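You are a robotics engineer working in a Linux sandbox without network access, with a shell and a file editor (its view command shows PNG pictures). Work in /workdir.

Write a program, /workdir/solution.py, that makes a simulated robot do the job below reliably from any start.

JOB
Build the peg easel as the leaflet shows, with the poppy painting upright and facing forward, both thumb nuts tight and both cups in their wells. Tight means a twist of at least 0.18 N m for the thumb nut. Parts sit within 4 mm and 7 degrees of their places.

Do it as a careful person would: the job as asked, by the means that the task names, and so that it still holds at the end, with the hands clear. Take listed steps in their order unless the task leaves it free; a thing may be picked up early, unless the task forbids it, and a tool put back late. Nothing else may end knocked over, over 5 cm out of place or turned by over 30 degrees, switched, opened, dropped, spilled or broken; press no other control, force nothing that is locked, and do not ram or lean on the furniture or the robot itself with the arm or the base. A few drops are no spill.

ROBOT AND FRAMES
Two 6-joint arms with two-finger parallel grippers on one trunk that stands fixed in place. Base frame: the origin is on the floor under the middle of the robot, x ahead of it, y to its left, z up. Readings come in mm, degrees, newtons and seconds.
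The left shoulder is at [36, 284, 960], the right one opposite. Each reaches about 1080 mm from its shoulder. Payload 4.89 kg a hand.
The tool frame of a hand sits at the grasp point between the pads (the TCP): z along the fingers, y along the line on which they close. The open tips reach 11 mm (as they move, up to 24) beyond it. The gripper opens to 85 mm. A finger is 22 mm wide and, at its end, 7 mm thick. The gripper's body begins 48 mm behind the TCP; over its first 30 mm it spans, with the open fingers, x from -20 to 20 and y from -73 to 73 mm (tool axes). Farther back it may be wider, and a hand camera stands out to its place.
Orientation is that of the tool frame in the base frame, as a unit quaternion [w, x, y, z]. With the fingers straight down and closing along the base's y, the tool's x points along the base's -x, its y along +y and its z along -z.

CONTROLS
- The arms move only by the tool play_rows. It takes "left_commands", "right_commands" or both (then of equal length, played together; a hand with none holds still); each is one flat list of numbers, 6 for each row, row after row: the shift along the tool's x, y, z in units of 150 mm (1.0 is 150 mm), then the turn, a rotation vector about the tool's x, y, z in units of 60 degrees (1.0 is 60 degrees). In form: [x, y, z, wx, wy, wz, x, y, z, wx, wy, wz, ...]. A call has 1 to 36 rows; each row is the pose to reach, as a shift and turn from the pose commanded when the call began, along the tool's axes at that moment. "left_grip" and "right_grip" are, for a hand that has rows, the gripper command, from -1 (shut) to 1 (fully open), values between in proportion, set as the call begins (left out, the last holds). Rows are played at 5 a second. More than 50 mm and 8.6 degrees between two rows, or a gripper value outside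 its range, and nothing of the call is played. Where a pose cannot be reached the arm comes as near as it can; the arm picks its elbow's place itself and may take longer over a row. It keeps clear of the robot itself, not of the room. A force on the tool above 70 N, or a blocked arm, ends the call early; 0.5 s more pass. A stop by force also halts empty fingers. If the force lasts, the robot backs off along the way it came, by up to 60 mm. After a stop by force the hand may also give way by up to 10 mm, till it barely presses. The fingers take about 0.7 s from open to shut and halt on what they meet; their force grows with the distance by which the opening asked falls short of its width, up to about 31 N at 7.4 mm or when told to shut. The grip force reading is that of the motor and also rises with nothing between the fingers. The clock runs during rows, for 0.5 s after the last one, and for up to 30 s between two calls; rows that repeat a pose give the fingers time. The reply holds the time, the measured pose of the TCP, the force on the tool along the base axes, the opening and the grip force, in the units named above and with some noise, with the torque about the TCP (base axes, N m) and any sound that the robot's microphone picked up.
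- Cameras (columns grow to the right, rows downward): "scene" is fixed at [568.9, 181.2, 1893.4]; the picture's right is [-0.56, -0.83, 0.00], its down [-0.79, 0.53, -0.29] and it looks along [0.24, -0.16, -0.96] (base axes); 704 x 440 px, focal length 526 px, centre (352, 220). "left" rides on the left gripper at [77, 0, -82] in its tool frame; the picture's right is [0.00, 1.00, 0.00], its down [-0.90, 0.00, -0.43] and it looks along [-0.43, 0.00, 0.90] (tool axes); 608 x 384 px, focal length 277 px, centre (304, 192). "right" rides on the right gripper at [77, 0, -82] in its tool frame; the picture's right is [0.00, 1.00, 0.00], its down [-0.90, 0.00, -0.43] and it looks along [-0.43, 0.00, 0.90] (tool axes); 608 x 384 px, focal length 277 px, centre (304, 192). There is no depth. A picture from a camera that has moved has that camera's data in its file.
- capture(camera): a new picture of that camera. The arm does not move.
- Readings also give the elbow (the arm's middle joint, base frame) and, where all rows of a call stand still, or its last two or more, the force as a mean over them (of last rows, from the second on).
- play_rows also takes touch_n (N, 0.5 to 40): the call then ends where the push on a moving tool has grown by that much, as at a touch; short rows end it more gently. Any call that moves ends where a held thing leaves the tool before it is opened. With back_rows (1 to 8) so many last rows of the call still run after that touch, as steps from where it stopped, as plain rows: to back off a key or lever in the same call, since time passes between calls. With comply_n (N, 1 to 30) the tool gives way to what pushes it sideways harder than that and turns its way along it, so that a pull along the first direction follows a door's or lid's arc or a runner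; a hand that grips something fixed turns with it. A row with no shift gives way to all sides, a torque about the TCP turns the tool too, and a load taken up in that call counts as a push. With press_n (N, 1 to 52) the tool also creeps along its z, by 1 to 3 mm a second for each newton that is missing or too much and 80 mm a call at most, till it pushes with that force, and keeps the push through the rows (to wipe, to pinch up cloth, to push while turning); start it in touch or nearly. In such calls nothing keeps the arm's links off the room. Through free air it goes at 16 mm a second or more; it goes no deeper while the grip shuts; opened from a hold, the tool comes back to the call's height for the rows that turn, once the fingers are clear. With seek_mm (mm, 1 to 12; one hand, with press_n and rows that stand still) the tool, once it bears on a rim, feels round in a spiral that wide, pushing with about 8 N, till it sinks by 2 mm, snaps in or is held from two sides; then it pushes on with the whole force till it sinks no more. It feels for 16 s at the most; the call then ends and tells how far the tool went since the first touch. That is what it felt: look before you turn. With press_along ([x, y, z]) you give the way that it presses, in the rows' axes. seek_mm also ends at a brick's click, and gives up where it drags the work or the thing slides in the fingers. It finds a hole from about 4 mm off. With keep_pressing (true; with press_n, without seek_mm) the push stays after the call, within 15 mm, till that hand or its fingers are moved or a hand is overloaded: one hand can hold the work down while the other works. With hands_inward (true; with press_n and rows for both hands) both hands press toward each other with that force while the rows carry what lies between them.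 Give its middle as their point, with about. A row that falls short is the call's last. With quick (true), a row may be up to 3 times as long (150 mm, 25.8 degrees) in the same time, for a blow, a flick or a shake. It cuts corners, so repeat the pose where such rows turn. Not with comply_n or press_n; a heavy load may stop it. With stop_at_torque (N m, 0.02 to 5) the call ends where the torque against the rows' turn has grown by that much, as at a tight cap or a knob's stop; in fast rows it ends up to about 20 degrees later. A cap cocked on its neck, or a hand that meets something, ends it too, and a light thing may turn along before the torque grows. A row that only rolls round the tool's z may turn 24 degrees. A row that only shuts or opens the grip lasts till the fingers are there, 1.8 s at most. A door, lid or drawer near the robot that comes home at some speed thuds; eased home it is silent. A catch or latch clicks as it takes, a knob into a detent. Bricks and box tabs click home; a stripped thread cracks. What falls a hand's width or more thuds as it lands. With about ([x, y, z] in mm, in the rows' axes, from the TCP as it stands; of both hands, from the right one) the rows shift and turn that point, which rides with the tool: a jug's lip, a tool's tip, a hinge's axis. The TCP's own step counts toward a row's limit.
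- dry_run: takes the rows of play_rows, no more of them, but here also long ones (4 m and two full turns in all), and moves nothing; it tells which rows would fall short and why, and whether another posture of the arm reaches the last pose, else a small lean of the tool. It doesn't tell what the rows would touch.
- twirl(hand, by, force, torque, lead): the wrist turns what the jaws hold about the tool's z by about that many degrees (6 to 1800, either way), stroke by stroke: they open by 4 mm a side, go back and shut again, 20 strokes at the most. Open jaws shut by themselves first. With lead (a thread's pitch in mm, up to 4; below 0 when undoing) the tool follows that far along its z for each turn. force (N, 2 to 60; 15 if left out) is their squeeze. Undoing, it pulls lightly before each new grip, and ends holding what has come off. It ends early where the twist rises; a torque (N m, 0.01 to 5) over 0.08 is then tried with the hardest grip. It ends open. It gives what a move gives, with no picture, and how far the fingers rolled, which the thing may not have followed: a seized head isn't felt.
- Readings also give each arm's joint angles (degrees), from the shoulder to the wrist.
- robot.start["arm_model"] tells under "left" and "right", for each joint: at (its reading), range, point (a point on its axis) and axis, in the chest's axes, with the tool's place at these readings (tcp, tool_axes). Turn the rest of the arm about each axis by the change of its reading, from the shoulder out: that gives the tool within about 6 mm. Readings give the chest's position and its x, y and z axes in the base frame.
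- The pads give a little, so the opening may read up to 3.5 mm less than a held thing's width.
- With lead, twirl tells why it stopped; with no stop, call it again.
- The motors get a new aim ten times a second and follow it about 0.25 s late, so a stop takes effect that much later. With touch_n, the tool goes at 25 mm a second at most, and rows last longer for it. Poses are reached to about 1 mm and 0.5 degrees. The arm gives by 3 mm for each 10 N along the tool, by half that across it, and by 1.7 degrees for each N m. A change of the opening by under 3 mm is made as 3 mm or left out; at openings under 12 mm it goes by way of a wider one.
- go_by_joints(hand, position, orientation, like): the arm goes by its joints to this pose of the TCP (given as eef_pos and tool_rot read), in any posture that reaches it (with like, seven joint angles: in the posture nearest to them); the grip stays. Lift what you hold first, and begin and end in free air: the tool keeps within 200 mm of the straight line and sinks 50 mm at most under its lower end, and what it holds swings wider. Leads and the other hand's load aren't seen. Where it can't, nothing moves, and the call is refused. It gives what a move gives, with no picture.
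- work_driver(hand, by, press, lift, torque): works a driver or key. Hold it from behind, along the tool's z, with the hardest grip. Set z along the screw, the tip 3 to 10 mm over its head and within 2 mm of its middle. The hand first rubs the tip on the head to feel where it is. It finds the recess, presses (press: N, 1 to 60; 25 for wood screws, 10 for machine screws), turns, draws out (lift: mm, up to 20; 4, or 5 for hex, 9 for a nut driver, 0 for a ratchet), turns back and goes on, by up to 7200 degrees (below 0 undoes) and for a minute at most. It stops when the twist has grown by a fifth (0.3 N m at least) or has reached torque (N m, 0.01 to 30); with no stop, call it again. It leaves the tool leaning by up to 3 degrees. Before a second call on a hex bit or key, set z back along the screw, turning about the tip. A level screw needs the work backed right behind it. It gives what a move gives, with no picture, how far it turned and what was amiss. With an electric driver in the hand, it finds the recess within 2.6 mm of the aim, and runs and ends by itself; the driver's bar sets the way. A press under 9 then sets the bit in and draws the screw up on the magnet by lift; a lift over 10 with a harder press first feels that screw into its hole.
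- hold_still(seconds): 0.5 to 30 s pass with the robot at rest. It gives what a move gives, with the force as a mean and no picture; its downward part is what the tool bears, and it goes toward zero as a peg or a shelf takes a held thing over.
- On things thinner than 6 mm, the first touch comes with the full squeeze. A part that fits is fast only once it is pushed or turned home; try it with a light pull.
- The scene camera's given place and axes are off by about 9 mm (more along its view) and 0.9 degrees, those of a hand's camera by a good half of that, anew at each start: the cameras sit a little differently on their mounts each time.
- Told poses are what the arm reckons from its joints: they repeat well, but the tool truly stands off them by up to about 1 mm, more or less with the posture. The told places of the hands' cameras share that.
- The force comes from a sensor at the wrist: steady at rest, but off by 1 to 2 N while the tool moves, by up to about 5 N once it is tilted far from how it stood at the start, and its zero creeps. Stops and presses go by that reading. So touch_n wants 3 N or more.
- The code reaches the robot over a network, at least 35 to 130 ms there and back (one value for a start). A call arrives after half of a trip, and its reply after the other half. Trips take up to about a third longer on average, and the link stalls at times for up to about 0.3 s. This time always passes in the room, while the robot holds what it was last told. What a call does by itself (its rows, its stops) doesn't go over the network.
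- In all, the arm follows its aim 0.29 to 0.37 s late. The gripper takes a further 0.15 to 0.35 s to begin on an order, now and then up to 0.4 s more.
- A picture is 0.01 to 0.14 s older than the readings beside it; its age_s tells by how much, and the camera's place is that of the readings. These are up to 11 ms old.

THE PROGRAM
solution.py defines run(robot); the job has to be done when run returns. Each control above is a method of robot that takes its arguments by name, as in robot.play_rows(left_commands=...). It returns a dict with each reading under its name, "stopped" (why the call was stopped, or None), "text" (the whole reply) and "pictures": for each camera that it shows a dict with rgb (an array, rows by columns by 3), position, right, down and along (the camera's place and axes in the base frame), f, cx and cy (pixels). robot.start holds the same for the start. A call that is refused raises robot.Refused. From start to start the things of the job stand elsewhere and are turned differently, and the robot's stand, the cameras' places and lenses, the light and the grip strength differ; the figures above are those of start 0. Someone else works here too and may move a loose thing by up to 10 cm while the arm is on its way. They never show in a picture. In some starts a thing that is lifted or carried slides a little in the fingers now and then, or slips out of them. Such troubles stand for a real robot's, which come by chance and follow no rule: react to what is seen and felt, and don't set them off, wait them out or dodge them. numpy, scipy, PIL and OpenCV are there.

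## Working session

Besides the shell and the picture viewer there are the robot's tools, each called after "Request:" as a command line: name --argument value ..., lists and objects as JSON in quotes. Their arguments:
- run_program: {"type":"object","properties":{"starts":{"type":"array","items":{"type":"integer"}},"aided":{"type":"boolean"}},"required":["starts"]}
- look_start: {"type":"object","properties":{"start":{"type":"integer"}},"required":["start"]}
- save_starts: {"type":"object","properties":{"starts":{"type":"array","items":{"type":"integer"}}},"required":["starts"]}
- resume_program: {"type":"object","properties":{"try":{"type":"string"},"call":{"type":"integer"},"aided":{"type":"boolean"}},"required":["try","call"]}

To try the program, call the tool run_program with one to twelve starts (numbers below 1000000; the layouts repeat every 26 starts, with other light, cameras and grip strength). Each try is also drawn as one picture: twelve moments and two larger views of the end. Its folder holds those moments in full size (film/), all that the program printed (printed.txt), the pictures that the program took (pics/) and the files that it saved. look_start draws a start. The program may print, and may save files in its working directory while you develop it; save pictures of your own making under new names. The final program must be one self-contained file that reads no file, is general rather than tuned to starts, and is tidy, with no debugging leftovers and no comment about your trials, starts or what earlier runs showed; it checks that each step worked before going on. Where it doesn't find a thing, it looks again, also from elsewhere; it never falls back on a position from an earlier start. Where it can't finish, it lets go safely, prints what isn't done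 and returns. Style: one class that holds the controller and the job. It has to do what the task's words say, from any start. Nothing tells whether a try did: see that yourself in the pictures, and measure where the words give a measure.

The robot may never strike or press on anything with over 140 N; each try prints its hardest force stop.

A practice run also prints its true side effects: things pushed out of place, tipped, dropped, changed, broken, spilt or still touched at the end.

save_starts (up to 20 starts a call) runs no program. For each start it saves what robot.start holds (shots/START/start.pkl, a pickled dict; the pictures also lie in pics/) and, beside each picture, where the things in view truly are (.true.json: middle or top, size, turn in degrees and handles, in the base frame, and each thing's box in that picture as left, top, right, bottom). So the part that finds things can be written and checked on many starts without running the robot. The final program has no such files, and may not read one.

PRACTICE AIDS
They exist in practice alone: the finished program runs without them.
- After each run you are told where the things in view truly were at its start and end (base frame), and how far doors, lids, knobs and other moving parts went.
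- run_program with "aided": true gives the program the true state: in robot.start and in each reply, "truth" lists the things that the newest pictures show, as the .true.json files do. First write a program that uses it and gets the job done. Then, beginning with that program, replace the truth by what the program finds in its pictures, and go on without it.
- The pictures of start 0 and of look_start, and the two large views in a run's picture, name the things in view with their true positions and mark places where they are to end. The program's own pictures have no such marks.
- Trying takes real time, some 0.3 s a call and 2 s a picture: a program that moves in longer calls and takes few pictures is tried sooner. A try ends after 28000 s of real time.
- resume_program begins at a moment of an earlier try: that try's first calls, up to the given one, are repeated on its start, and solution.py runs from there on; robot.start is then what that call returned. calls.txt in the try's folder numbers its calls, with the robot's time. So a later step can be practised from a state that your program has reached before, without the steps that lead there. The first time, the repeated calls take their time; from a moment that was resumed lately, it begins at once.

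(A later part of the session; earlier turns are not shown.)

```bash
cd /workdir; cat src/70_hand.py src/75_mount.py
```

```text
    # ------------------------------------------------------------ taking and setting down

    def still_holds(self, side):
        thing = self.held[side]
        return bool(thing) and max(thing.width - 6, 1) < self.gap(side) < thing.width + 4

    def check_hold(self, side):
        if not self.still_holds(side):
            raise Setback(f"the {self.held[side].model.name} has left the fingers")

    def shows_depth(self, thing, pictures):
        """Whether the pictures tell how far a held thing is from its hand's camera; a cup mirrors too much for that."""
        return len(pictures) > 1 and thing.model is not CUP

    def grip_freedom(self, thing, pictures):
        free = self.shows_depth(thing, pictures) or not thing.model.round
        return self.freedom(thing, [3, 0.4, 2 if free else 0.15, 0.7, 5 if free else 1.5, 0.7], SIGHT)

    def fit_grip(self, side, pictures):
        """Fits how a thing sits in the fingers; the hand's own picture is the first."""
        thing = self.held[side]
        start, tries, deep = thing.grip, [], self.shows_depth(thing, pictures)
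        trials = [(depth, 0) for depth in (0, 3, -3, 6, -6)] if deep else [(0, 0), (0, 8)]
        for attempt in range(len(trials) + 12):
            if attempt < len(trials):
                slide, slack = shift(z=trials[attempt][0]), trials[attempt][1]
            elif max(tries)[0] < thing.model.enough:
                slide = twist(self.random.normal(size=6) * [4, 0, 3 * deep, 0, 8, 0])
            else:
                break
            thing.grip = SIGHT @ slide @ inverse(SIGHT) @ start
            self.fit(pictures, [self.grip_freedom(thing, pictures)], (5, 3, 2, 1.5), slack)
            tries.append((self.likeness(pictures, thing), attempt, thing.grip))
        likeness, _, thing.grip = max(tries)
        thing.pose = self.aim[side] @ thing.grip
        return likeness

    def measure_grip(self, side):
        self.check_hold(side)
        return self.fit_grip(side, [self.capture(side)])

    def grasp(self, thing, plan, pictures):
        """Closes the fingers on a loose thing, after a last look that it is still there."""
        side, grasp = plan.side, plan.grasp
        thing.pose = plan.pose
        if self.arm_room(side, [plan.pose @ grasp.pose]) < 90:
            self.park_other(side)
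        self.travel(side, plan.pose @ grasp.pose @ shift(z=-60), gap=plan.opening)
        picture = self.capture(side)
        self.settle(pictures + [picture], thing)
        if self.likeness([picture], thing) < 0.6 * thing.model.enough:
            raise Setback(f"the {thing.model.name} is no longer where it was")
        tool = self.where(thing) @ grasp.pose
        self.line(side, tool @ shift(z=-26))
        self.line(side, tool, step=5, touch_n=6)
        if apart(self.tool(side), tool)[0] > 3:
            self.line(side, tool @ shift(z=-60))
            raise Setback(f"the fingers met something on their way to the {thing.model.name}")
        self.set_gap(side, 0)
        thing.grip, thing.width, self.held[side] = inverse(grasp.pose), grasp.width, thing
        if not self.still_holds(side):
            self.draw_back(side, plan.opening)
            raise Setback(f"the fingers missed the {thing.model.name}")
        thing.pose, thing.seat = self.aim[side] @ thing.grip, None

    def take(self, thing, plan, pictures):
        self.grasp(thing, plan, pictures)
        self.line(plan.side, shift(z=40) @ self.aim[plan.side], step=12)
        self.measure_grip(plan.side)

    def draw_back(self, side, opening):
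        """Opens the fingers and draws them back."""
        self.held[side] = None
        if self.gap(side) < opening - 3:
            self.play(side, [self.aim[side]] * 5, min(opening, 85))
        if apart(self.tool(side), self.aim[side])[0] > 1.5:
            self.aim[side] = self.tool(side)
        for back in (50, 30):
            if self.solve_joints(side, self.aim[side] @ shift(z=-back))[1] > 0:
                self.line(side, self.aim[side] @ shift(z=-back), step=12)
                break

    def set_down(self, side, place):
        """Lowers what a hand holds onto place till it touches, and lets go."""
        thing = self.held[side]
        self.line(side, shift(z=6) @ place @ inverse(thing.grip), step=12)
        self.line(side, shift(z=-3) @ place @ inverse(thing.grip), step=2, touch_n=4)
        self.draw_back(side, thing.width + 12)
        thing.pose = place

    def move_base(self, goal):
        """Lifts the base a little and carries it to goal."""
        base = self.base
        for _ in range(5):
            pictures = self.inspect(base, self.free_hand(base))
            distance, turned = apart(base.pose, goal)
            if distance < 10 and turned < 4:
                return
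            plan = self.choose_carry(goal)
            if plan is None:
                raise Setback("the base cannot be carried to its place")
            self.park_other(plan.side)
            self.grasp(base, plan, pictures)
            for pose in plan.way[:1]:
                self.line(plan.side, pose @ plan.grasp.pose, step=8)
            if self.play(plan.side, [pose @ plan.grasp.pose for pose in plan.way[1:-1]]):
                raise Setback("the base was stopped on its way")
            self.set_down(plan.side, goal)
        raise Setback("the base does not stay at its place")

    def lay_down(self, side, place):
        thing = self.held[side]
        self.travel(side, shift(z=40) @ place @ inverse(thing.grip))
        self.measure_grip(side)
        self.set_down(side, place)

    def put_away(self, side):
        """Lays what a hand holds at a free place: as it lies best, or else as it hangs."""
        thing = self.held[side]
        model = thing.model
        for rest in (model.rests[0], resting(DOWN @ thing.grip, model.cloud, model.middle)):
            places = self.free_places(thing, rest, thing.pose[1, 3])[:100]
            for place, twin in product(places, model.twins[::3] if model.round else model.twins):
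                tool = place @ twin @ inverse(thing.grip)
                path = [tool, tool @ shift(z=-50), shift(z=40) @ tool]
                if tool[2, 2] < -0.5 and self.strain(side, path, thing.width + 12, [thing]) < np.inf:
                    return self.lay_down(side, place @ twin)
        raise Setback(f"there is no place to lay the {model.name}")

    def fetch(self, task):
        """Takes a part for task in a grasp that can mount it, laying it down anew first if need be; gives the hand."""
        for _ in range(6):
            things = [t for t in self.loose() if t.model is task.model]
            costs = self.seat_costs(things[0], task)
            plans = [self.choose(t, t.pose, costs) for t in things]
            thing, plan = min(zip(things, plans), key=lambda pair: pair[1].cost if pair[1] else np.inf)
            pictures = self.inspect(thing, plan.side if plan else self.free_hand(thing))
            costs = self.seat_costs(thing, task)
            plan = self.choose(thing, thing.pose, costs)
            if plan:
                self.take(thing, plan, pictures)
                return plan.side
            plan = self.choose_detour(thing, costs)
            if plan is None:
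                raise Setback(f"no grasp can take the {thing.model.name}")
            self.take(thing, plan, pictures)
            self.lay_down(plan.side, plan.place)
        raise Setback(f"the {task.model.name} cannot be brought into a fit grasp")

    # ------------------------------------------------------------ mounting

    def fit_easel(self, pictures, part=None):
        """Fits the base, its uprights and a held or just mounted part to pictures; the first one sets the frame."""
        base = self.base
        base.pose = frame(np.r_[base.pose[:2, 3], self.table.height], UP, base.pose[:3, 1] * [1, 1, 0])
        unknowns = [self.freedom(base, [3, 3, 0.7, 0.2, 0.2, 1.5])]
        for picture in pictures:
            picture.error = EYE
        unknowns += [self.unknown(vars(p), "error", [1.2, 1.2, 1.2, 0.15, 0.15, 0.15]) for p in pictures[1:]]
        for upright in self.all_of(UPRIGHT):
            if upright.seat is not None and upright is not part:
                upright.seat = upright.meant
                unknowns.append(self.freedom(upright, [0.1, 0.1, 0.4, 0.3, 0.4, 0.3],
                                             upright.seat @ shift(z=SOCKET_DEPTH / 2)))
        if part:
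            unknowns.append(self.grip_freedom(part, pictures) if part.seat is None else self.freedom(part, [1, 1, 3, 1, 1, 1]))
        self.fit(pictures, unknowns, (5, 3, 2, 1.5, 1.2))

    def check_easel(self, pictures):
        share, points = self.agreement(pictures, self.base)
        if points > 40 and share < 0.55:
            raise Setback("the easel is not where it was")

    def observe(self, side, earlier=(), afresh=True):
        """Looks with both hands at the easel and at the part in the hand of side."""
        self.check_hold(side)
        thing = self.held[side]
        pictures = [self.capture(side), self.capture(OTHER[side])]
        if self.in_sight(pictures[1], self.cloud(thing), thing).mean() < 0.05:
            pictures.pop()
        pictures += earlier
        if afresh:
            self.fit_easel(pictures)
            if self.agreement(pictures, self.base)[0] < 0.55:
                self.fit(pictures, [self.freedom(self.base, [8, 8, 0.1, 0.1, 0.1, 4])], (4, 3, 2), slack=14)
            self.fit_grip(side, pictures[:1] if thing.model is CUP else pictures)
        self.fit_easel(pictures, thing)
        self.check_easel(pictures)
        return pictures

    def watch(self, side, task, earlier=()):
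        """Brings the free hand's camera to where it sees a held part meet its place; tells whether it could."""
        thing, other = self.held[side], OTHER[side]
        height = min(task.tight + 4, self.height_left(side, task))
        coming = [self.approach(task, task.twin, thing.grip, h) for h in (height, max(height - 25, 0))]
        points = np.vstack([carry(coming[0] @ thing.grip, ring(15, 8)[0] + mouth - depth * UP)
                            for mouth in task.mouths for depth in task.depths])
        eyes = [carry(self.aim[side], LENS[:3, 3])] + [picture.told[:3, 3] for picture in earlier]
        thing.pose = coming[0] @ thing.grip
        pose = self.vantage(other, points, 160 + 30 * len(task.mouths), task.slants, eyes, coming=coming)
        thing.pose = self.aim[side] @ thing.grip
        if pose is not None:
            self.travel(other, pose, gap=85)
        return pose is not None

    def way(self, task):
        return self.base.pose[:3, :3] @ task.way

    def offsets(self, task, pose):
        """How far a part at pose is from its seat along its way, and how its mouths stand off that way."""
        off = carry(pose, task.mouths) - carry(self.base.pose @ self.seat_of(task, task.twin), task.mouths)
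        heights = -off @ self.way(task)
        return heights.mean(), off + np.outer(heights, self.way(task))

    def height_left(self, side, task):
        return self.offsets(task, self.aim[side] @ self.held[side].grip)[0]

    def run_up(self, side, task, height):
        """The joints lag a little behind their aims, so a part always arrives the way that it is to go on."""
        poses = [self.approach(task, task.twin, self.held[side].grip, height + h) for h in (8, 8, 6, 4, 2, 0)]
        self.line(side, poses[0], step=10)
        self.play(side, poses)

    def align(self, side, task):
        """Lines a held part up just short of where it fits tightly, by what the cameras show of both."""
        thing = self.held[side]
        self.watch(side, task)
        earlier = self.observe(side)[1:]
        for attempt in range(1, 6):
            self.run_up(side, task, task.tight + 4)
            if attempt == 1 and not self.watch(side, task, earlier):
                earlier = []
            self.observe(side, earlier, afresh=attempt == 1)
            misses = self.offsets(task, thing.pose)[1]
            miss = max(length(misses.mean(0)), 0.5 * length(misses).max())
            turned = apart(self.base.pose @ self.seat_of(task, task.twin), thing.pose)[1]
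            if miss < task.play + 0.1 * attempt and turned < 0.7 + 0.1 * attempt:
                break

    def advance(self, side, task, height, force, step=3):
        """Moves a held part on along its way till it is height mm short of its seat or meets this force."""
        thing, free = self.held[side], self.force(side)
        aside = self.offsets(task, self.aim[side] @ thing.grip)[1].mean(0)
        goal = shift(*aside) @ self.approach(task, task.twin, thing.grip, height)
        if not self.line(side, goal, step=step, touch_n=force):
            self.ease(side, free)
        self.check_hold(side)

    def press(self, side, task, force, **options):
        along, free = self.aim[side][:3, :3].T @ self.way(task), self.force(side)
        self.play(side, [self.aim[side]] * 4, press_n=force, press_along=along.tolist(), **options)
        self.ease(side, free)
        self.check_hold(side)

    def withdraw(self, side, task):
        """Draws a held part off the easel, the way it came."""
        height, misses = self.offsets(task, self.aim[side] @ self.held[side].grip)
        if height < task.entry + 12 and length(misses).max() < 30:
            self.line(side, shift(*self.way(task) * (height - task.entry - 14)) @ self.aim[side], step=6)

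    def dab(self, side, task):
        """Tries a small part on its place with light touches, ever farther round its aim; tells whether it went in."""
        thing = self.held[side]
        bottom = self.stop_short(task, thing.grip, thing.width) - 3
        across = frame(np.zeros(3), self.way(task), [0, 1, 0])
        for k in range(20):
            aside = shift(*carry(across @ turn("z", 137.5 * k), [0.45 * np.sqrt(k), 0, 0]))
            self.play(side, [aside @ self.approach(task, task.twin, thing.grip, task.tight + h) for h in (8, 8, 5, 3)])
            self.line(side, aside @ self.approach(task, task.twin, thing.grip, bottom), step=1.5, touch_n=4)
            self.check_hold(side)
            if self.height_left(side, task) < task.tight - 4:
                return True
        return False

    def enter(self, side, task, feel):
        """Gets a lined-up part past its mouth, pressing it on or feeling round if it catches; tells whether it is in."""
        if task.model is NUT or task.model is CUP:
            return self.dab(side, task)
        inside = task.tight - 3.5
        self.advance(side, task, inside - 3, 5, step=1.5)
        self.observe(side)
        if self.height_left(side, task) > inside and task.model is not PEG:
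            self.press(side, task, 8, **({"seek_mm": 3} if feel else {}))
            self.observe(side)
        return self.height_left(side, task) < inside

    def slide_home(self, side, task):
        """Moves a part that is past its mouth on to its seat."""
        thing = self.held[side]
        short = self.stop_short(task, thing.grip, thing.width)
        for attempt in range(4 * (self.height_left(side, task) > short + 1.5)):
            if task.model is PEG:
                self.advance(side, task, short or -1, 4)
                self.observe(side)
            else:
                self.advance(side, task, short - 3, 6 + 5 * attempt)
            if self.height_left(side, task) < short + 2:
                return
            if task.model is not PEG:
                self.press(side, task, 9 + 4 * attempt, comply_n=2)
                self.observe(side)
                if self.height_left(side, task) < short + 2:
                    return

    def release(self, side, task, height):
        """Books the part in a hand as mounted, height mm short of its seat."""
        thing, self.held[side] = self.held[side], None
        thing.meant, thing.seat = task.seat @ task.twin, self.seat_of(task, task.twin, height)
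        task.part = thing

    def bring(self, task):
        """Fetches a part, unless a hand holds it already, and carries it to its place; gives the hand."""
        side = next((s for s in SIDES if self.held[s]), None) or self.fetch(task)
        thing = self.held[side]
        cost, twin = self.seat_option(side, thing, task, thing.grip, thing.width)
        if cost == np.inf:
            raise Setback(f"the {thing.model.name} sits badly in the fingers")
        task.twin = twin
        self.travel(side, self.approach(task, twin, thing.grip, task.entry + 20))
        self.measure_grip(side)
        return side

    def take_hold_again(self, task, pictures):
        """Grasps a part that sits on the easel but is not home; gives the hand."""
        thing, plans = task.part, []
        for side, grasp in product(SIDES, thing.model.grasps):
            grip = inverse(grasp.pose)
            cost, twin = self.seat_option(side, thing, task, grip, grasp.width)
            if cost < np.inf:
                plans.append(Record(cost=cost + grasp.cost + self.stop_short(task, grip, grasp.width), side=side, twin=twin,
                                    grasp=grasp, opening=grasp.width + 10, pose=self.where(thing) @ inverse(task.twin) @ twin))
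        if not plans:
            raise Setback(f"no grasp can reach the {thing.model.name} on the easel")
        plan = min(plans, key=lambda option: option.cost)
        thing.seat, task.twin = thing.seat @ inverse(task.twin) @ plan.twin, plan.twin
        thing.meant = task.seat @ plan.twin
        self.grasp(thing, plan, pictures)
        task.part = None
        self.watch(plan.side, task)
        self.observe(plan.side)
        return plan.side

    def push_home(self, task):
        """Taps a peg that sits in its hole the rest of the way with the shut fingers; one long push would wedge it."""
        thing = task.part
        height = self.offsets(task, self.where(thing))[0]
        grips = [inverse(pinch([0, 0, PEG_HEAD], tilt, 0)[0].pose) for tilt in (0, 15)]
        plans = [(*self.seat_option(side, thing, task, grip, 0), side, grip) for side in SIDES for grip in grips]
        cost, twin, side, grip = min(plans, key=lambda plan: plan[0])
        if cost == np.inf:
            raise Setback("no hand can reach the peg on the easel")
        before = self.approach(task, twin, grip, task.entry + 15)
        self.travel(side, before, gap=0)
        if not self.line(side, self.approach(task, twin, grip, height + 3), step=5, touch_n=4):
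            self.play(side, [self.approach(task, twin, grip, h + back)
                             for h in np.arange(height - 2, -3.5, -2) for back in (0, 0, 0, 4, 4, 4)])
        self.line(side, before, step=12)
        thing.seat = self.seat_of(task, task.twin)

    def fit_seat(self, task, pictures):
        """Fits how a part sits on the easel, trying all heights at which it may have stuck; tells its likeness."""
        thing, tries = task.part, []
        self.fit_easel(pictures, thing)
        for height in [None, 0, 4, 8, 13, task.tight, task.entry]:
            if height is not None:
                thing.seat = self.seat_of(task, task.twin, height)
                self.fit(pictures, [self.freedom(thing, [2, 2, 3, 2, 2, 2])], (4, 3, 2, 1.5), slack=5)
            tries.append((self.likeness(pictures, thing), len(tries), thing.seat))
        likeness, _, thing.seat = max(tries)
        if thing.model.round:
            thing.seat = frame(thing.seat[:3, 3], thing.seat[:3, 2], thing.meant[:3, 1])
        return likeness

    def examine(self, task):
        """Looks at a part that was left on the easel and fits how it sits; gives the pictures, or None if it is gone."""
        thing, pictures = task.part, []
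        pose, start = self.where(thing), thing.seat
        points = carry(pose, thing.model.cloud[::2])
        points = points[self.room_for_eyes(points, thing)]
        for side in sorted(SIDES, key=lambda s: -SIDES[s] * (pose[1, 3] - self.base.pose[1, 3] + 1)):
            pictures += self.look_at(side, points, 180 + 0.7 * thing.model.radius, 2, (35, 55, 70), thing)
            if pictures and self.fit_seat(task, pictures) > 0.85 * thing.model.enough:
                if self.agreement(pictures, self.base)[0] > 0.55:
                    return pictures
            thing.seat = start
        return None

    def room_for_eyes(self, points, thing):
        """Which points of a mounted part lie outside the other parts."""
        return np.min([distances(points, self.where(t) @ place, half, is_rod) for t in self.family(self.base)
                       if t is not thing for place, half, is_rod in t.model.solids], axis=0) > 0.5

    def is_home(self, task):
        thing = task.part
        height, misses = self.offsets(task, self.where(thing))
        leaning = angle(thing.seat[:3, 2], thing.meant[:3, 2])
        return -4 < height < 2.4 and length(misses).max() < 2.6 and leaning < 6 and (task.fast or task.model is not NUT)

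    def install(self, task):
        """Mounts one part and makes sure that it sits."""
        for _ in range(6):
            if task.part:
                pictures = self.examine(task)
                if pictures is None:
                    thing, task.part = task.part, None
                    self.lose(thing)
                    raise Setback(f"the {task.model.name} is not on the easel")
                if self.is_home(task):
                    return
                if task.model is PEG:
                    self.push_home(task)
                    continue
                if task.model is NUT and self.offsets(task, self.where(task.part))[0] < THREAD_LENGTH + 3:
                    self.tighten(task, pictures)
                    continue
                side = self.take_hold_again(task, pictures)
            else:
                side = self.bring(task)
            thing = self.held[side]
            for attempt in range(4):
                height, misses = self.offsets(task, thing.pose)
                if height < task.tight - 3.5 and length(misses).max() < 2.6:
                    break
                if attempt == 3:
                    raise Setback(f"the {thing.model.name} does not go in")
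                self.withdraw(side, task)
                self.align(side, task)
                if self.enter(side, task, feel=attempt > 0):
                    break
            self.slide_home(side, task)
            self.release(side, task, max(self.height_left(side, task), 0))
            self.draw_back(side, thing.width + 10)
        raise Setback(f"the {task.model.name} does not go home")
```

```bash
cd /workdir; cat src/77_nut.py src/80_job.py; cat dev/trace.py dev/tx.py dev/drop.py dev/lib.py
```

```text
    # ------------------------------------------------------------ thumb nuts

    def wrist_roll(self, side, pose):
        """The last joint's angle at a pose, counted so that turning a nut on lowers it."""
        return SIDES[side] * self.solve_joints(side, pose)[0][5]

    def stroke(self, side, goal, gap, sink=0.0, **options):
        """Sets the fingers and rolls the wrist to the angle goal, sinking by sink mm; tells why it stopped, if it did."""
        degrees = self.wrist_roll(side, self.aim[side]) - goal
        shares = np.linspace(0, 1, 1 + int(np.ceil(abs(degrees) / 23.9)))
        rows = np.outer(shares, [0, 0, sink / 150, 0, 0, degrees / 60])
        options.update({side + "_commands": rows.ravel().tolist(), side + "_grip": gap / 42.5 - 1})
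        stopped = self.call("play_rows", **options)["stopped"]
        self.aim[side] = self.tool(side) if stopped else self.aim[side] @ shift(z=sink) @ turn("z", degrees)
        return stopped

    def ledge_pose(self):
        return self.base.pose @ self.seat_of(next(task for task in self.tasks if task.model is LEDGE), EYE)

    def choose_hands(self, task):
        """A hand that can turn a nut all the way round, and a grasp by which the other one holds the ledge meanwhile."""
        plans, rolls = [], [turn("z", roll) for roll in range(0, 360, 45)]
        for side, end, tilt in product(SIDES, (1, -1), (45, 53, 61)):
            tool = self.approach(task, EYE, inverse(NUT_GRASP), 0)
            twin = turn("z", -self.wrist_roll(side, tool))
            tool = self.approach(task, twin, inverse(NUT_GRASP), 0)
            cost = self.strain(side, [tool, tool @ shift(z=-55)], NUT_OPENING, [task.part])
            for grasp in pinch([87 * end, 0, 5], tilt * end, 54):
                path = [self.ledge_pose() @ grasp.pose @ shift(z=-back) for back in (0, 30, 60)]
                room = min(self.between(self.body(side, tool @ roll, NUT_OPENING), self.other_arm(side, pose))
                           for roll in rolls for pose in path[::2])
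                if room > 15:
                    strain = self.strain(OTHER[side], path, LEDGE_OPENING, self.all_of(LEDGE))
                    plans.append(Record(cost=cost + strain + 40 / room - tilt / 30, side=side, twin=twin, end=end, grasp=grasp))
        plan = min((plan for plan in plans if plan.cost < np.inf), key=lambda plan: plan.cost, default=None)
        if plan is None:
            raise Setback("the hands cannot reach the nut and the ledge at once")
        return plan

    def run_down(self, side, height):
        """Turns a nut that is height mm short of its seat till the twist rises twice in a row; tells whether it did."""
        stops, rolled = 0, 0.0
        while not stops and rolled < 360 * (THREAD_LENGTH + 2) / THREAD_PITCH:
            sink = min(2 * STROKE / 360 * THREAD_PITCH, height)
            stops = int(bool(self.stroke(side, -STROKE, 21, sink, stop_at_torque=0.12)))
            if not stops:
                self.stroke(side, STROKE, NUT_OPENING)
            height, rolled = height - sink, rolled + 2 * STROKE
        for _ in range(4):
            reply = self.call("twirl", hand=side, by=360, force=15, torque=NUT_TORQUE, lead=THREAD_PITCH * (height > 1))
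            self.aim[side] = self.tool(side)
            height -= reply["fingers rolled"] / 360 * THREAD_PITCH
            stops = stops + 1 if "twist" in (reply["stopped"] or "") and (reply["fingers rolled"] < 45 or not stops) else 0
            if stops == 2:
                return True
        return False

    def lift_ledge(self, side, hold, end, steps):
        """Moves the end of the ledge that a hand holds; steps give the shift toward the uprights and the lift."""
        pivot = self.ledge_pose() @ shift(95 * end, 0, 10)
        self.play(side, [pivot @ shift(0, back, lift) @ turn("y", 0.6 * lift * end) @ inverse(pivot) @ hold
                         for back, lift in steps for _ in range(3)])

    def tighten(self, task, pictures):
        """Tightens a nut that sits on its stud.

        The other hand holds the ledge, so that the light easel cannot turn along, and lifts it off the pegs, which
        work their way out under its weight while the easel is handled. At the end it walks the peg beside it back in,
        by setting the ledge on it, pushing it toward the upright and lifting it again.
        """
        plan, nut = self.choose_hands(task), task.part
        side, helper = plan.side, OTHER[plan.side]
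        height = float(np.clip(self.offsets(task, self.where(nut))[0], 0, THREAD_LENGTH))
        waiting = self.ledge_pose() @ plan.grasp.pose @ shift(z=-60)
        self.park_other(helper)
        self.travel(helper, waiting, gap=LEDGE_OPENING)
        self.travel(side, self.approach(task, plan.twin, inverse(NUT_GRASP), 55), gap=NUT_OPENING)
        if apart(self.aim[helper], waiting)[0] > 5:
            raise Setback("the arms block each other")
        latest = [self.capture(side), self.capture(helper)]
        self.fit_easel(latest + pictures, nut)
        self.check_easel(latest)
        hold = self.ledge_pose() @ plan.grasp.pose
        try:
            for hand, goal in ((helper, hold), (side, self.approach(task, plan.twin, inverse(NUT_GRASP), height))):
                self.line(hand, goal @ shift(z=-22))
                if self.line(hand, goal, step=5, touch_n=6) and apart(self.tool(hand), goal)[0] > 2.5:
                    raise Setback("the fingers met something at the easel")
            self.stroke(side, STROKE, NUT_OPENING)
            self.set_gap(helper, 0)
            if abs(self.gap(helper) - 53) > 5:
                raise Setback("the fingers missed the ledge")
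            self.lift_ledge(helper, hold, plan.end, [(0, 2)])
            task.fast = self.run_down(side, height)
            nut.seat = self.seat_of(task, task.twin)
            self.lift_ledge(helper, hold, plan.end, [(-1.5, 2), (-1.5, -0.2), (1.5, -0.2), (1.5, 2)] * 8 + [(0, 2), (0, 0)])
        finally:
            self.set_gap(side, NUT_OPENING)
            self.draw_back(helper, LEDGE_OPENING)
            self.draw_back(side, NUT_OPENING)

    # ------------------------------------------------------------ the job

    def task(self, model, seat, entry, tight=None, play=0.4, mouths=((0, 0, 0),), hosts=(), way=-MAST[:3, 2],
             slants=STEEP):
        """A part's seat on the base and how it gets there.

        The part goes along way; entry and tight tell how far before the seat it first meets the easel and where its
        mouths (points of the part) have to be right within play. hosts are the sides of the uprights that take it.
        """
        return Record(model=model, seat=seat, entry=entry, tight=tight or entry, play=play, hosts=hosts, way=way,
                      mouths=np.array(mouths, float), slants=slants, depths=(2, 16) if slants is LEVEL else (2,),
                      yaw=-90 if model is UPRIGHT or model is PEG else 90, twin=EYE, part=None, fast=False, done=False)

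    def leaflet(self):
        """The tasks in the order of the leaflet."""
        feet, both = MAST @ shift(z=-SOCKET_DEPTH), (-1, 1)

        def pair(y, z):
            return [(-60, y, z), (60, y, z)]

        return ([self.task(UPRIGHT, feet @ shift(-60 * sign), SOCKET_DEPTH) for sign in both]
                + [self.task(PEG, feet @ shift(-60 * sign, -8, 56) @ turn("x", 90), 26, mouths=[(0, 0, -26)],
                             hosts=[-sign], way=MAST[:3, 1]) for sign in both]
                + [self.task(LEDGE, feet @ shift(0, -11, 63.5), 206.5, 176.5, 0.5, pair(11, 0), both, slants=LEVEL),
                   self.task(PAINTING, feet @ shift(0, -17, 83.5), 15, 10, 0.7, pair(0, 0)),
                   self.task(HOLDER, feet @ shift(0, -11, 204.5), 65.5, 26.5, 0.6, pair(11, 9), both, slants=LEVEL),
                   self.task(RAIL, feet @ shift(z=240), 30, 30, 0.6, pair(0, 0), both, slants=LEVEL)]
                + [self.task(NUT, feet @ shift(60 * sign, 0, 256), 14, hosts=[sign], slants=LEVEL) for sign in both]
                + [self.task(CUP, shift(45 * sign, -78.5, 20), 10, way=-UP) for sign in both])

    def stand(self, task):
        """Where the base is worked on: between the boards, near the table's edge and away from the next long part.

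        With its front away from the robot, it is turned a little so that the nearer arm gets round to the wells.
        """
        x, y = self.table.near + 118, np.mean([board.pose[1, 3] for board in self.all_of(BOARD)])
        yaw = task.yaw + 1.5 * np.degrees(np.arctan2(y, x)) * (task.yaw > 0)
        aside = 25 * np.sign(y - self.middle(self.all_of(UPRIGHT if task.yaw < 0 else LEDGE)[0])[1])
        points, places = carry(inverse(self.base.pose), self.cloud(self.base)), []
        for ahead, left in product(range(0, 60, 10), range(-40, 41, 4)):
            pose = shift(x + ahead, y + left, self.table.height) @ turn("z", yaw)
            room = self.room_among(dots(carry(pose, points)), self.family(self.base), 10)
            places.append((2 * ahead + abs(left - aside) - 20 * room, len(places), pose))
        return min(places)[2]

    def let_go(self, task, keep):
        """Frees the hands, unless keep lets one hold on to its part."""
        for side in SIDES:
            thing, self.aim[side] = self.held[side], self.tool(side)
            if not thing:
                continue
            if thing is self.base:
                flat = frame(np.r_[thing.pose[:2, 3], self.table.height], UP, thing.pose[:3, 1] * [1, 1, 0])
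                if self.still_holds(side):
                    self.set_down(side, flat)
                else:
                    self.draw_back(side, thing.width + 12)
                thing.pose = flat
            elif self.still_holds(side):
                self.withdraw(side, task)
                if not keep:
                    self.put_away(side)
            else:
                height, misses = self.offsets(task, thing.pose)
                if height < task.entry + 30 and length(misses).max() < 8:
                    self.release(side, task, 0.0)
                else:
                    self.lose(thing)
                self.draw_back(side, thing.width + 12)

    def recover(self, task, keep):
        """After a setback: frees the hands and looks where things are."""
        self.let_go(task, keep)
        for side in SIDES:
            if not self.held[side]:
                self.park(side)
        self.inspect(self.base, self.free_hand(self.base))
        while self.lost:
            self.find_again(self.lost[-1])
            self.lost.pop()

    def review(self):
        """Looks the easel over, and takes up again the tasks whose parts are no longer in place."""
        tasks = [task for task in self.tasks if task.done]
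        if not tasks:
            return
        points = self.cloud(self.base)[::6]
        pictures = [picture for side in SIDES for picture in self.look_at(side, points, 340, 1, (35, 50))]
        self.fit_easel(pictures)
        for task in tasks:
            thing = task.part
            shown = max([self.in_sight(p, carry(self.where(thing), thing.model.cloud), thing).mean() for p in pictures] + [0])
            if shown > 0.5 and self.likeness(pictures, thing) < 0.6 * thing.model.enough:
                task.done = bool(self.examine(task)) and self.is_home(task)

    def do(self, task):
        """Sets the base right for a task and mounts its part, unless an earlier task turns out to need doing again."""
        if self.site is None or apart(self.base.pose, self.site)[0] > 35 or task.yaw != self.yaw:
            self.set_base(task)
        if self.next_task() is task:
            self.install(task)
            task.done = True

    def set_base(self, task):
        self.let_go(task, keep=False)
        self.move_base(self.stand(task))
        self.site, self.yaw = self.base.pose, task.yaw
        self.review()

    def next_task(self):
        """The first task that is open, unless other kinds of parts have been built over its place."""
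        tasks = self.tasks[[task.done for task in self.tasks].index(False):] if self.undone() else []
        return tasks[0] if tasks and all(t.model is tasks[0].model for t in tasks if t.done) else None

    def undone(self):
        return [task.model.name for task in self.tasks if not task.done]

    def persist(self, step, task):
        """Does a step, and does it again after each setback."""
        for attempt in range(8):
            try:
                self.doubt = min(max(attempt - 1, 0), 3)
                if attempt:
                    self.recover(task, keep=attempt % 2)
                return step(task)
            except Setback as setback:
                print(f"Setback: {setback}.")
        raise Setback("too many setbacks")

    def build(self):
        self.take_stock()
        for _ in range(2 * len(self.tasks)):
            task = self.next_task()
            if task is None:
                break
            self.persist(self.do, task)
            if not self.undone():
                self.persist(lambda _: self.review(), task)

    def run(self):
        for step in (self.build, lambda: self.let_go(self.next_task(), keep=False), *(lambda s=s: self.park(s) for s in SIDES)):
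            try:
                step()
            except Setback as setback:
                print(f"Cannot go on: {setback}.")
        print("Not done: " + ", ".join(self.undone()) if self.undone() else "The easel is built.")


def run(robot):
    EaselBuilder(robot).run()


# ======== development tracer
import pickle, time, os, traceback
np.set_printoptions(precision=2, suppress=True, linewidth=200)
COUNT = [0, 0]
KEEP = []; T0 = time.time()
def log(*a):
    with open('log.txt', 'a') as f: print(f"[{COUNT[0]}]", *a, file=f)
_print = print
def print(*a, **k):
    if not k: log('PRINT', *a)
    _print(*a, **k)
_call = EaselBuilder.call
def call(self, control, **k):
    COUNT[0] += 1
    r = _call(self, control, **k)
    if control == 'capture': COUNT[1] += 1
    extra = {a: (np.round(v, 2).tolist() if not isinstance(v, (str, bool)) else v) for a, v in k.items() if 'commands' not in a and a != 'camera'}
    side = 'left' if 'left_commands' in k or k.get('hand') == 'left' else 'right'
    sound = [l for l in r['text'].split('\n') if 'sound' in l.lower() or 'heard' in l.lower()]
    if control != 'capture' and control != 'hold_still' and (r.get('stopped') or sound or any('grip' not in a for a in extra) or extra.get(side + '_grip') == -1):
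        log('   ', side[0], control if control != 'play_rows' else '', extra, 'pos', np.array(self.reading[side + '_eef_pos']), 'F', np.array(self.reading[side + '_force']), 'T', np.array(self.reading[side + '_torque']),
            'gap', self.reading[side + '_finger_gap'], (r.get('stopped') or '').replace('the force on the tool changed by as much as was asked','TOUCH').split('; the commanded')[0][:250], *sound, {a: v for a, v in r.items() if not a.startswith(('left_', 'right_', 'chest', 'pictures', 'truth', 'text', 'stopped', 'left j', 'right j')) and a != 't'} or '')
    return r
EaselBuilder.call = call
def wrap(name, before=None, after=None):
    f = getattr(EaselBuilder, name)
    def g(self, *a, **k):
        if before: before(self, *a, **k)
        try: r = f(self, *a, **k)
        except Setback as e:
            if not getattr(e, 'told', 0): e.told = 1; log('SETBACK in', name, ':', e)
            raise
        if after: after(self, r, *a, **k)
        return r
    setattr(EaselBuilder, name, g)
def overlay(b, p, things, scale=2):
    o = cv2.resize(p.rgb, None, fx=scale, fy=scale, interpolation=cv2.INTER_CUBIC)
    for t in things:
        m = b.match(p, t, 2.5)
        if m:
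            for u, n, f, w in zip(m.pixels, m.normals, m.offsets, m.weights):
                cv2.circle(o, tuple(np.int32((u - n * f + .5) * scale)), 1, (0, 0, 255) if abs(f) < 1 and w > .3 else (255, 0, 255), -1)
    return o
def snap(b, pics, things, tag):
    if pics: cv2.imwrite(f'o{COUNT[0]:04d}_{tag}.jpg', np.hstack([overlay(b, p, things) for p in pics[:3]])[..., ::-1], [1, 85])
def slim(pics): return [Record(**{**vars(p), 'layers': {}}) for p in pics]
def state(b): return {k: v for k, v in vars(b).items() if k != 'robot'}
ALL_MODELS = [BASE, UPRIGHT, LEDGE, HOLDER, RAIL, PAINTING, PEG, NUT, CUP, BLOCK, BOARD, RACK]
class Pk(pickle.Pickler):
    def persistent_id(self, o): return next((m.name for m in ALL_MODELS if m is o), None)
class Un(pickle.Unpickler):
    def persistent_load(self, n): return next(m for m in ALL_MODELS if m.name == n)
def checkpoint(b, tag, extra=None):
    with open(f'c{COUNT[0]:04d}_{tag}.pkl', 'wb') as f: Pk(f).dump((state(b), COUNT[0], extra))
def restore(b, path):
    st, COUNT[0], extra = Un(open(path, 'rb')).load(); vars(b).update(st); return extra
def yaw_of(T): return np.degrees(np.arctan2(T[1, 0], T[0, 0]))
def told(b, t): return f"{t.model.name} {b.middle(t)} yaw {yaw_of(b.where(t)):.1f} tilt {angle(b.where(t)[:3, 2], UP):.1f}"
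wrap('take_stock', after=lambda b, r: (log('stock', b.table, [untwist(b.mount[s]) for s in SIDES]), checkpoint(b, 'stock')))
wrap('inspect', after=lambda b, r, t, s: (log('inspect', s, told(b, t), 'like', round(b.likeness(r, t), 2), len(r)), snap(b, r, [t], 'inspect_' + t.model.name)))
wrap('find_again', before=lambda b, t: log('FIND AGAIN', told(b, t)), after=lambda b, r, t: log('  found', told(b, t)))
wrap('grasp', before=lambda b, t, p, pics: log('grasp', p.side, t.model.name, 'cost', round(p.cost, 1), 'open', p.opening, 'tip', carry(p.grasp.pose, [0, 0, tip(p.grasp.width)]), 'z', p.grasp.pose[:3, 2], 'x', p.grasp.pose[:3, 0], 'DETOUR' * hasattr(p, 'place')))
_cap = EaselBuilder.capture
def capture(self, side):
    p = _cap(self, side); KEEP.append(p); del KEEP[:-4]; return p
EaselBuilder.capture = capture
G0 = {}
wrap('measure_grip', before=lambda b, s: G0.update(g=b.held[s].grip), after=lambda b, r, s: (log('  grip', 'like', round(r, 2), 'change', untwist(shift(z=-12) @ b.held[s].grip @ inverse(G0['g']) @ shift(z=12))), snap(b, KEEP[-1:], [b.held[s]], 'grip')))
def fe0(b, pics, part=None):
    G0.update(g=part and (part.grip if part.seat is None else part.seat), b=b.base.pose)
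    if KEEP_FITS and (part or not any(b.held.values())): checkpoint(b, 'fit', (slim(pics), part))
def fe1(b, r, pics, part=None):
    if part is None and any(b.held.values()): return
    ups = [t for t in b.all_of(UPRIGHT) if t.seat is not None]; h = [part] if part else []
    ch = '' if not part else untwist(shift(z=-12) @ part.grip @ inverse(G0['g']) @ shift(z=12)) if part.seat is None else untwist(inverse(part.meant) @ part.seat)
    log('  fit base', untwist(inverse(G0['b']) @ b.base.pose), 'part', ch, 'like', np.array([[b.likeness([p], t) for p in pics] for t in [b.base] + h]).ravel(),
        'tops', *[(inverse(MAST)[:3, :3] @ (carry(t.seat, [0, 0, 240]) - carry(t.meant, [0, 0, 240]))).round(1) for t in ups])
    snap(b, pics, b.family(b.base) + h, 'fit')
KEEP_FITS = False
wrap('fit_easel', fe0, fe1)
for n in ('travel', 'fetch', 'bring', 'move_base', 'align'): wrap(n)
def tr(b, *names):
    for t in b.reading.get('truth', []):
        if any(n in t['name'] for n in names) and 'board' not in t['name'] and 'leaflet' not in t['name']: log('    TRUE', t['name'], t['centre'], t['yaw'], t['tilt'], 'on mast', carry(inverse(b.base.pose @ MAST @ shift(z=-SOCKET_DEPTH)), t['centre']).round(1))

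wrap('fit_grip', before=lambda b, s, P: G0.update(g2=b.held[s].grip), after=lambda b, r, s, P: len(P) > 1 and log('  grip2', 'like', round(r, 2), 'change', untwist(shift(z=-12) @ b.held[s].grip @ inverse(G0['g2']) @ shift(z=12))))
def pl1(b, r, side, poses, gap=None, **k):
    if not r and not k and apart(b.tool(side), b.aim[side])[0] > 3: log('  SHORT', side, b.aim[side][:3, 3], apart(b.tool(side), b.aim[side]), *[l for l in b.reading['text'].split('\n') if 'row ' in l])
wrap('play', after=pl1)

def al1(b, r, side, task):
    log('  aligned', untwist(inverse(b.base.pose @ b.seat_of(task, task.twin, task.tight + 4)) @ b.held[side].pose))
wrap('align', after=al1)
wrap('advance', after=lambda b, r, side, task, *a, **k: log('  left', round(b.height_left(side, task), 1)))
wrap('enter', after=lambda b, r, side, task, feel: log('  entered', r, round(b.height_left(side, task), 1)))
def ex1(b, r, task):
    if r:
        h, m = b.offsets(task, b.where(task.part))
        log('EXAMINED', task.model.name, 'like', round(b.likeness(r, task.part), 2), 'height', round(h, 1), 'miss', length(m).round(1), 'lean', round(angle(task.part.seat[:3, 2], task.part.meant[:3, 2]), 1), 'HOME' if b.is_home(task) else 'not home'); snap(b, r, b.family(b.base), 'examine')
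    else: log('EXAMINED', task.model.name, 'GONE'); snap(b, KEEP[-3:], b.family(b.base), 'examine')
    tr(b, task.model.name)
wrap('examine', after=ex1)
wrap('install', before=lambda b, task: (log('=== install', task.model.name, 't', b.reading['t'], 'real', round(time.time() - T0)), checkpoint(b, 'install')))
wrap('move_base', before=lambda b, goal: (log('=== move base'), checkpoint(b, 'move')))
wrap('recover', before=lambda b, task, keep: checkpoint(b, 'recover'))
for n in ('observe', 'put_away', 'lay_down', 'take_hold_again', 'tighten', 'check_hold'): wrap(n)

wrap('survey', before=lambda b, jitter: log('survey; known', [t.model.name for t in b.things]))
wrap('review', before=lambda b: log('review'), after=lambda b, r: (log('reviewed', [t.done for t in b.tasks]), snap(b, KEEP[-2:], b.family(b.base), 'review')))
wrap('run', after=lambda b, r: log('END t', b.reading['t'], 'real', round(time.time() - T0), 'pics', COUNT[1]))
def pegs(b):
    M = inverse(b.base.pose @ MAST @ shift(z=-SOCKET_DEPTH))
    return [carry(M, t['centre']).round(1).tolist() for t in b.reading.get('truth', []) if t['name'] == 'easel peg']
def st1(b, r, side, goal, gap, sink=0, **k):
    T = np.array(b.reading[side + '_torque']) @ b.aim[side][:3, :3]
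    if gap > 30: log('     back t', b.reading['t'], 'j', b.reading[side + '_joint angles'][6])
    else: log('     stroke t', b.reading['t'], 'j', b.reading[side + '_joint angles'][6], 'Tz', round(T[2], 3), 'other F', b.force(OTHER[side]))
wrap('stroke', after=st1)
wrap('choose_hands', after=lambda b, p, t: log('  hands', p.side, p.end, round(p.cost, 1), p.grasp.pose[:3, 2], p.grasp.pose[:3, 0]))
wrap('tighten', after=lambda b, r, t, p: log('  tightened', t.fast, 't', b.reading['t']))
wrap('capture', after=lambda b, r, s: b.tasks[7].done and pegs(b) and log('     pegs', b.reading['t'], pegs(b)))

def wake(robot, path):
    b = EaselBuilder(robot); reading = b.reading; restore(b, path); b.reading = reading; b.doubt = 0
    b.aim = {s: b.tool(s) for s in SIDES}
    return b
def truths(b):
    T = {}
    for t in b.reading.get('truth', []): T.setdefault(t['name'], []).append(t)
    return T
def probe(b, side, tag=''):
    p = b.capture(side); b.fit_easel([p]) if 0 else 0
    T = truths(b); out = []
    M = inverse(b.base.pose @ MAST @ shift(z=-SOCKET_DEPTH))
    for n in ('easel peg', 'easel upright', 'canvas ledge', 'easel base', 'thumb nut'):
        for t in sorted(T.get(n, []), key=lambda t: t['centre'][1]):
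            c = carry(M, t['centre'])
            if abs(c[0]) < 100: out.append(f"{n.split()[-1][:3]} {c.round(1)} {t['yaw']:.0f}/{t['tilt']}")
    log('PROBE', tag, ' | '.join(out)); return p
def prep():
    pass

# ======== practice: lets go of a carried part on purpose
RNG = np.random.default_rng(0)
def seed(b):
    global RNG
    RNG = np.random.default_rng(int(abs(np.sum(b.robot.start['pictures']['scene']['position']) * 1000)) + SALT)
SALT = 0
WANT = [lambda b, thing: False]
_follow = EaselBuilder.follow
def follow(self, side, way):
    thing = self.held[side]
    if not (thing and WANT[0](self, thing)): return _follow(self, side, way)
    rows = [p for a, b in zip(way, way[1:]) for p in self.joint_leg(side, a, b, 28)]
    k = int(RNG.integers(1, max(len(rows) - 2, 2)))
    self.play(side, rows[:k]); log('DROP', thing.model.name, 'at', self.middle(thing), 'row', k, 'of', len(rows))
    self.play(side, rows[k:k + 6], min(self.gap(side) + 14, 85)); self.set_gap(side, 0)
    raise Setback('dropped on purpose')
EaselBuilder.follow = follow
TRUE_NAME = {'base': 'easel base', 'upright': 'easel upright', 'ledge': 'canvas ledge', 'holder': 'top canvas holder', 'rail': 'head rail', 'painting': 'poppy field painting', 'peg': 'easel peg', 'nut': 'thumb nut', 'cup': 'dipper cup'}
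SEEN = []
wrap('capture', after=lambda b, r, s: SEEN.append((r, b.reading.get('truth', []))) or SEEN.__delitem__(slice(0, -40)))
def true_of(b, thing, since=0):
    others = [b.middle(t) for t in b.all_of(thing.model) if t is not thing]
    for p, T in SEEN[since:][::-1]:
        T = [t for t in T if t['name'] == TRUE_NAME[thing.model.name] and all(length(o - t['centre']) > 8 for o in others)]
        if T: return T[0]
import pickle,sys,types,time,glob; sys.path.insert(0,'/workdir'); sys.path.insert(0,'/workdir/dev')
open('/workdir/tmp/all.py','w').write(''.join(open(f).read() for f in sorted(glob.glob('/workdir/src/*.py'))))
exec(compile(''.join(open(f).read() for f in sorted(glob.glob('/workdir/src/*.py'))),'/workdir/tmp/all.py','exec'),globals())
from mont import mont,save
from truth import truth
np.set_printoptions(precision=2,suppress=True,linewidth=170)
def builder(s): return EaselBuilder(types.SimpleNamespace(start=pickle.load(open(f'/workdir/shots/{s%26}/start.pkl','rb'))))
def draw(b,p,things,scale=2):
    o=cv2.resize(p.rgb,None,fx=scale,fy=scale,interpolation=cv2.INTER_CUBIC)
    for t in things:
        m=b.match(p,t,2.5)
        if m:
            for u,n,f,w in zip(m.pixels,m.normals,m.offsets,m.weights):
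                cv2.circle(o,tuple(np.int32((u-n*f+.5)*scale)),1,(0,0,255) if abs(f)<1 and w>.3 else (255,0,0),-1)
    return o
def yaw_of(T): return np.degrees(np.arctan2(T[1,0],T[0,0]))
NAMES={'base':'easel base','upright':'easel upright','ledge':'canvas ledge','holder':'top canvas holder','rail':'head rail','painting':'poppy field painting','peg':'easel peg','nut':'thumb nut','cup':'dipper cup'}
MODELS={m.name:m for m in (BASE,UPRIGHT,LEDGE,HOLDER,RAIL,PAINTING,PEG,NUT,CUP,BLOCK,BOARD,RACK)}
def err(s,t):
    c=carry(t.pose,t.model.middle); T=[q for q in truth(s%26) if q['name']==NAMES.get(t.model.name) or (t.model is BOARD and 'board' in q['name'])]
    if not T: return f'{c}'
    q=min(T,key=lambda q:length(c-q['centre']))
    return f"{c-q['centre']} yaw {yaw_of(t.pose):.1f}/{q['yaw']} tilt {angle(t.pose[:3,2],UP):.0f}/{q['tilt']}"
def crop(b,p,t,size=200,dots=True,centre=None,radius=None):
    pose=b.pose_in(p,t); c=carry(pose,t.model.middle) if centre is None else centre
    u,d=project(p,b.lens(p),c); r=(radius or t.model.radius*1.35)*p.f/max(d,1); k=size/(2*r)
    if d<30 or not(0<u[0]<608 and 0<u[1]<384): return None
    M=np.array([[k,0,size/2-k*u[0]],[0,k,size/2-k*u[1]]]); o=cv2.warpAffine(p.rgb,M,(size,size),flags=cv2.INTER_CUBIC)
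    m=b.match(p,t,2.5) if dots else None
    if m:
        for q,n,f,w in zip(m.pixels,m.normals,m.offsets,m.weights):
            cv2.circle(o,tuple(np.int32(np.round(M@np.r_[q-n*f,1]))),1,(0,0,255) if abs(f)<1 and w>.3 else (255,0,255),-1)
    return o
def world(s):
    b=builder(s); b.mount,T=pickle.load(open(f'/workdir/tmp/w{s}.pkl','rb')); b.things=[b.new_thing(MODELS[n],p) for n,p in T]; b.base=b.things[0]; return b
class Un(pickle.Unpickler):
    def persistent_load(self, n): return MODELS[n]
def load(path):
    import solution
    st,n,extra=Un(open(path,'rb')).load(); b=builder(0); vars(b).update(st); return b,extra
def why(b,side,poses,gap,without=()):
    j,sp=b.solve_joints(side,poses); best=(99,)
    if sp.min()<3: return f'reach {sp.round()} {j[np.argmin(sp)].round()}'
    for k,pose in enumerate(poses):
        balls=b.body(side,pose,gap); balls[:,3]+=4*(balls[:,3]>12)
        h=(balls[:,2]-740-balls[:,3])*6; i=np.argmin(h)
        if h[i]<best[0]: best=(round(h[i],1),'table',k,carry(inverse(pose),balls[i,:3]).round(),balls[i,3])
        for t in b.things:
            if any(t is w for w in without): continue
            for place,half,r in t.model.solids:
                d=(distances(balls[:,:3],b.where(t)@place,half,r)-balls[:,3])*(6 if t.model is BOARD else 1); i=np.argmin(d)
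                if d[i]<best[0]: best=(round(d[i],1),t.model.name,k,carry(inverse(pose),balls[i,:3]).round(),balls[i,3])
    return best
import json
def pics_of(b,run,upto,first=1):
    out=[]
    for f in sorted(glob.glob(f'/workdir/runs/{run}/pics/*.png')):
        n,side=f.split('/')[-1][:-4].split('_')
        if side=='scene' or not first<=int(n)<=upto: continue
        s=json.load(open(f[:-4]+'.json')); told=frame(s['position'],s['along'],s['down']); o=OTHER[side]
        out.append(Record(side=side,rgb=cv2.imread(f)[...,::-1].copy(),f=s['f'],gap=85,layers={},centre=np.array([s['cx'],s['cy']])-.5,told=told,error=EYE,tools={side:told@inverse(LENS),o:b.rest_pose(o)},other=b.body(o,b.rest_pose(o),85),n=int(n)))
    return out
```

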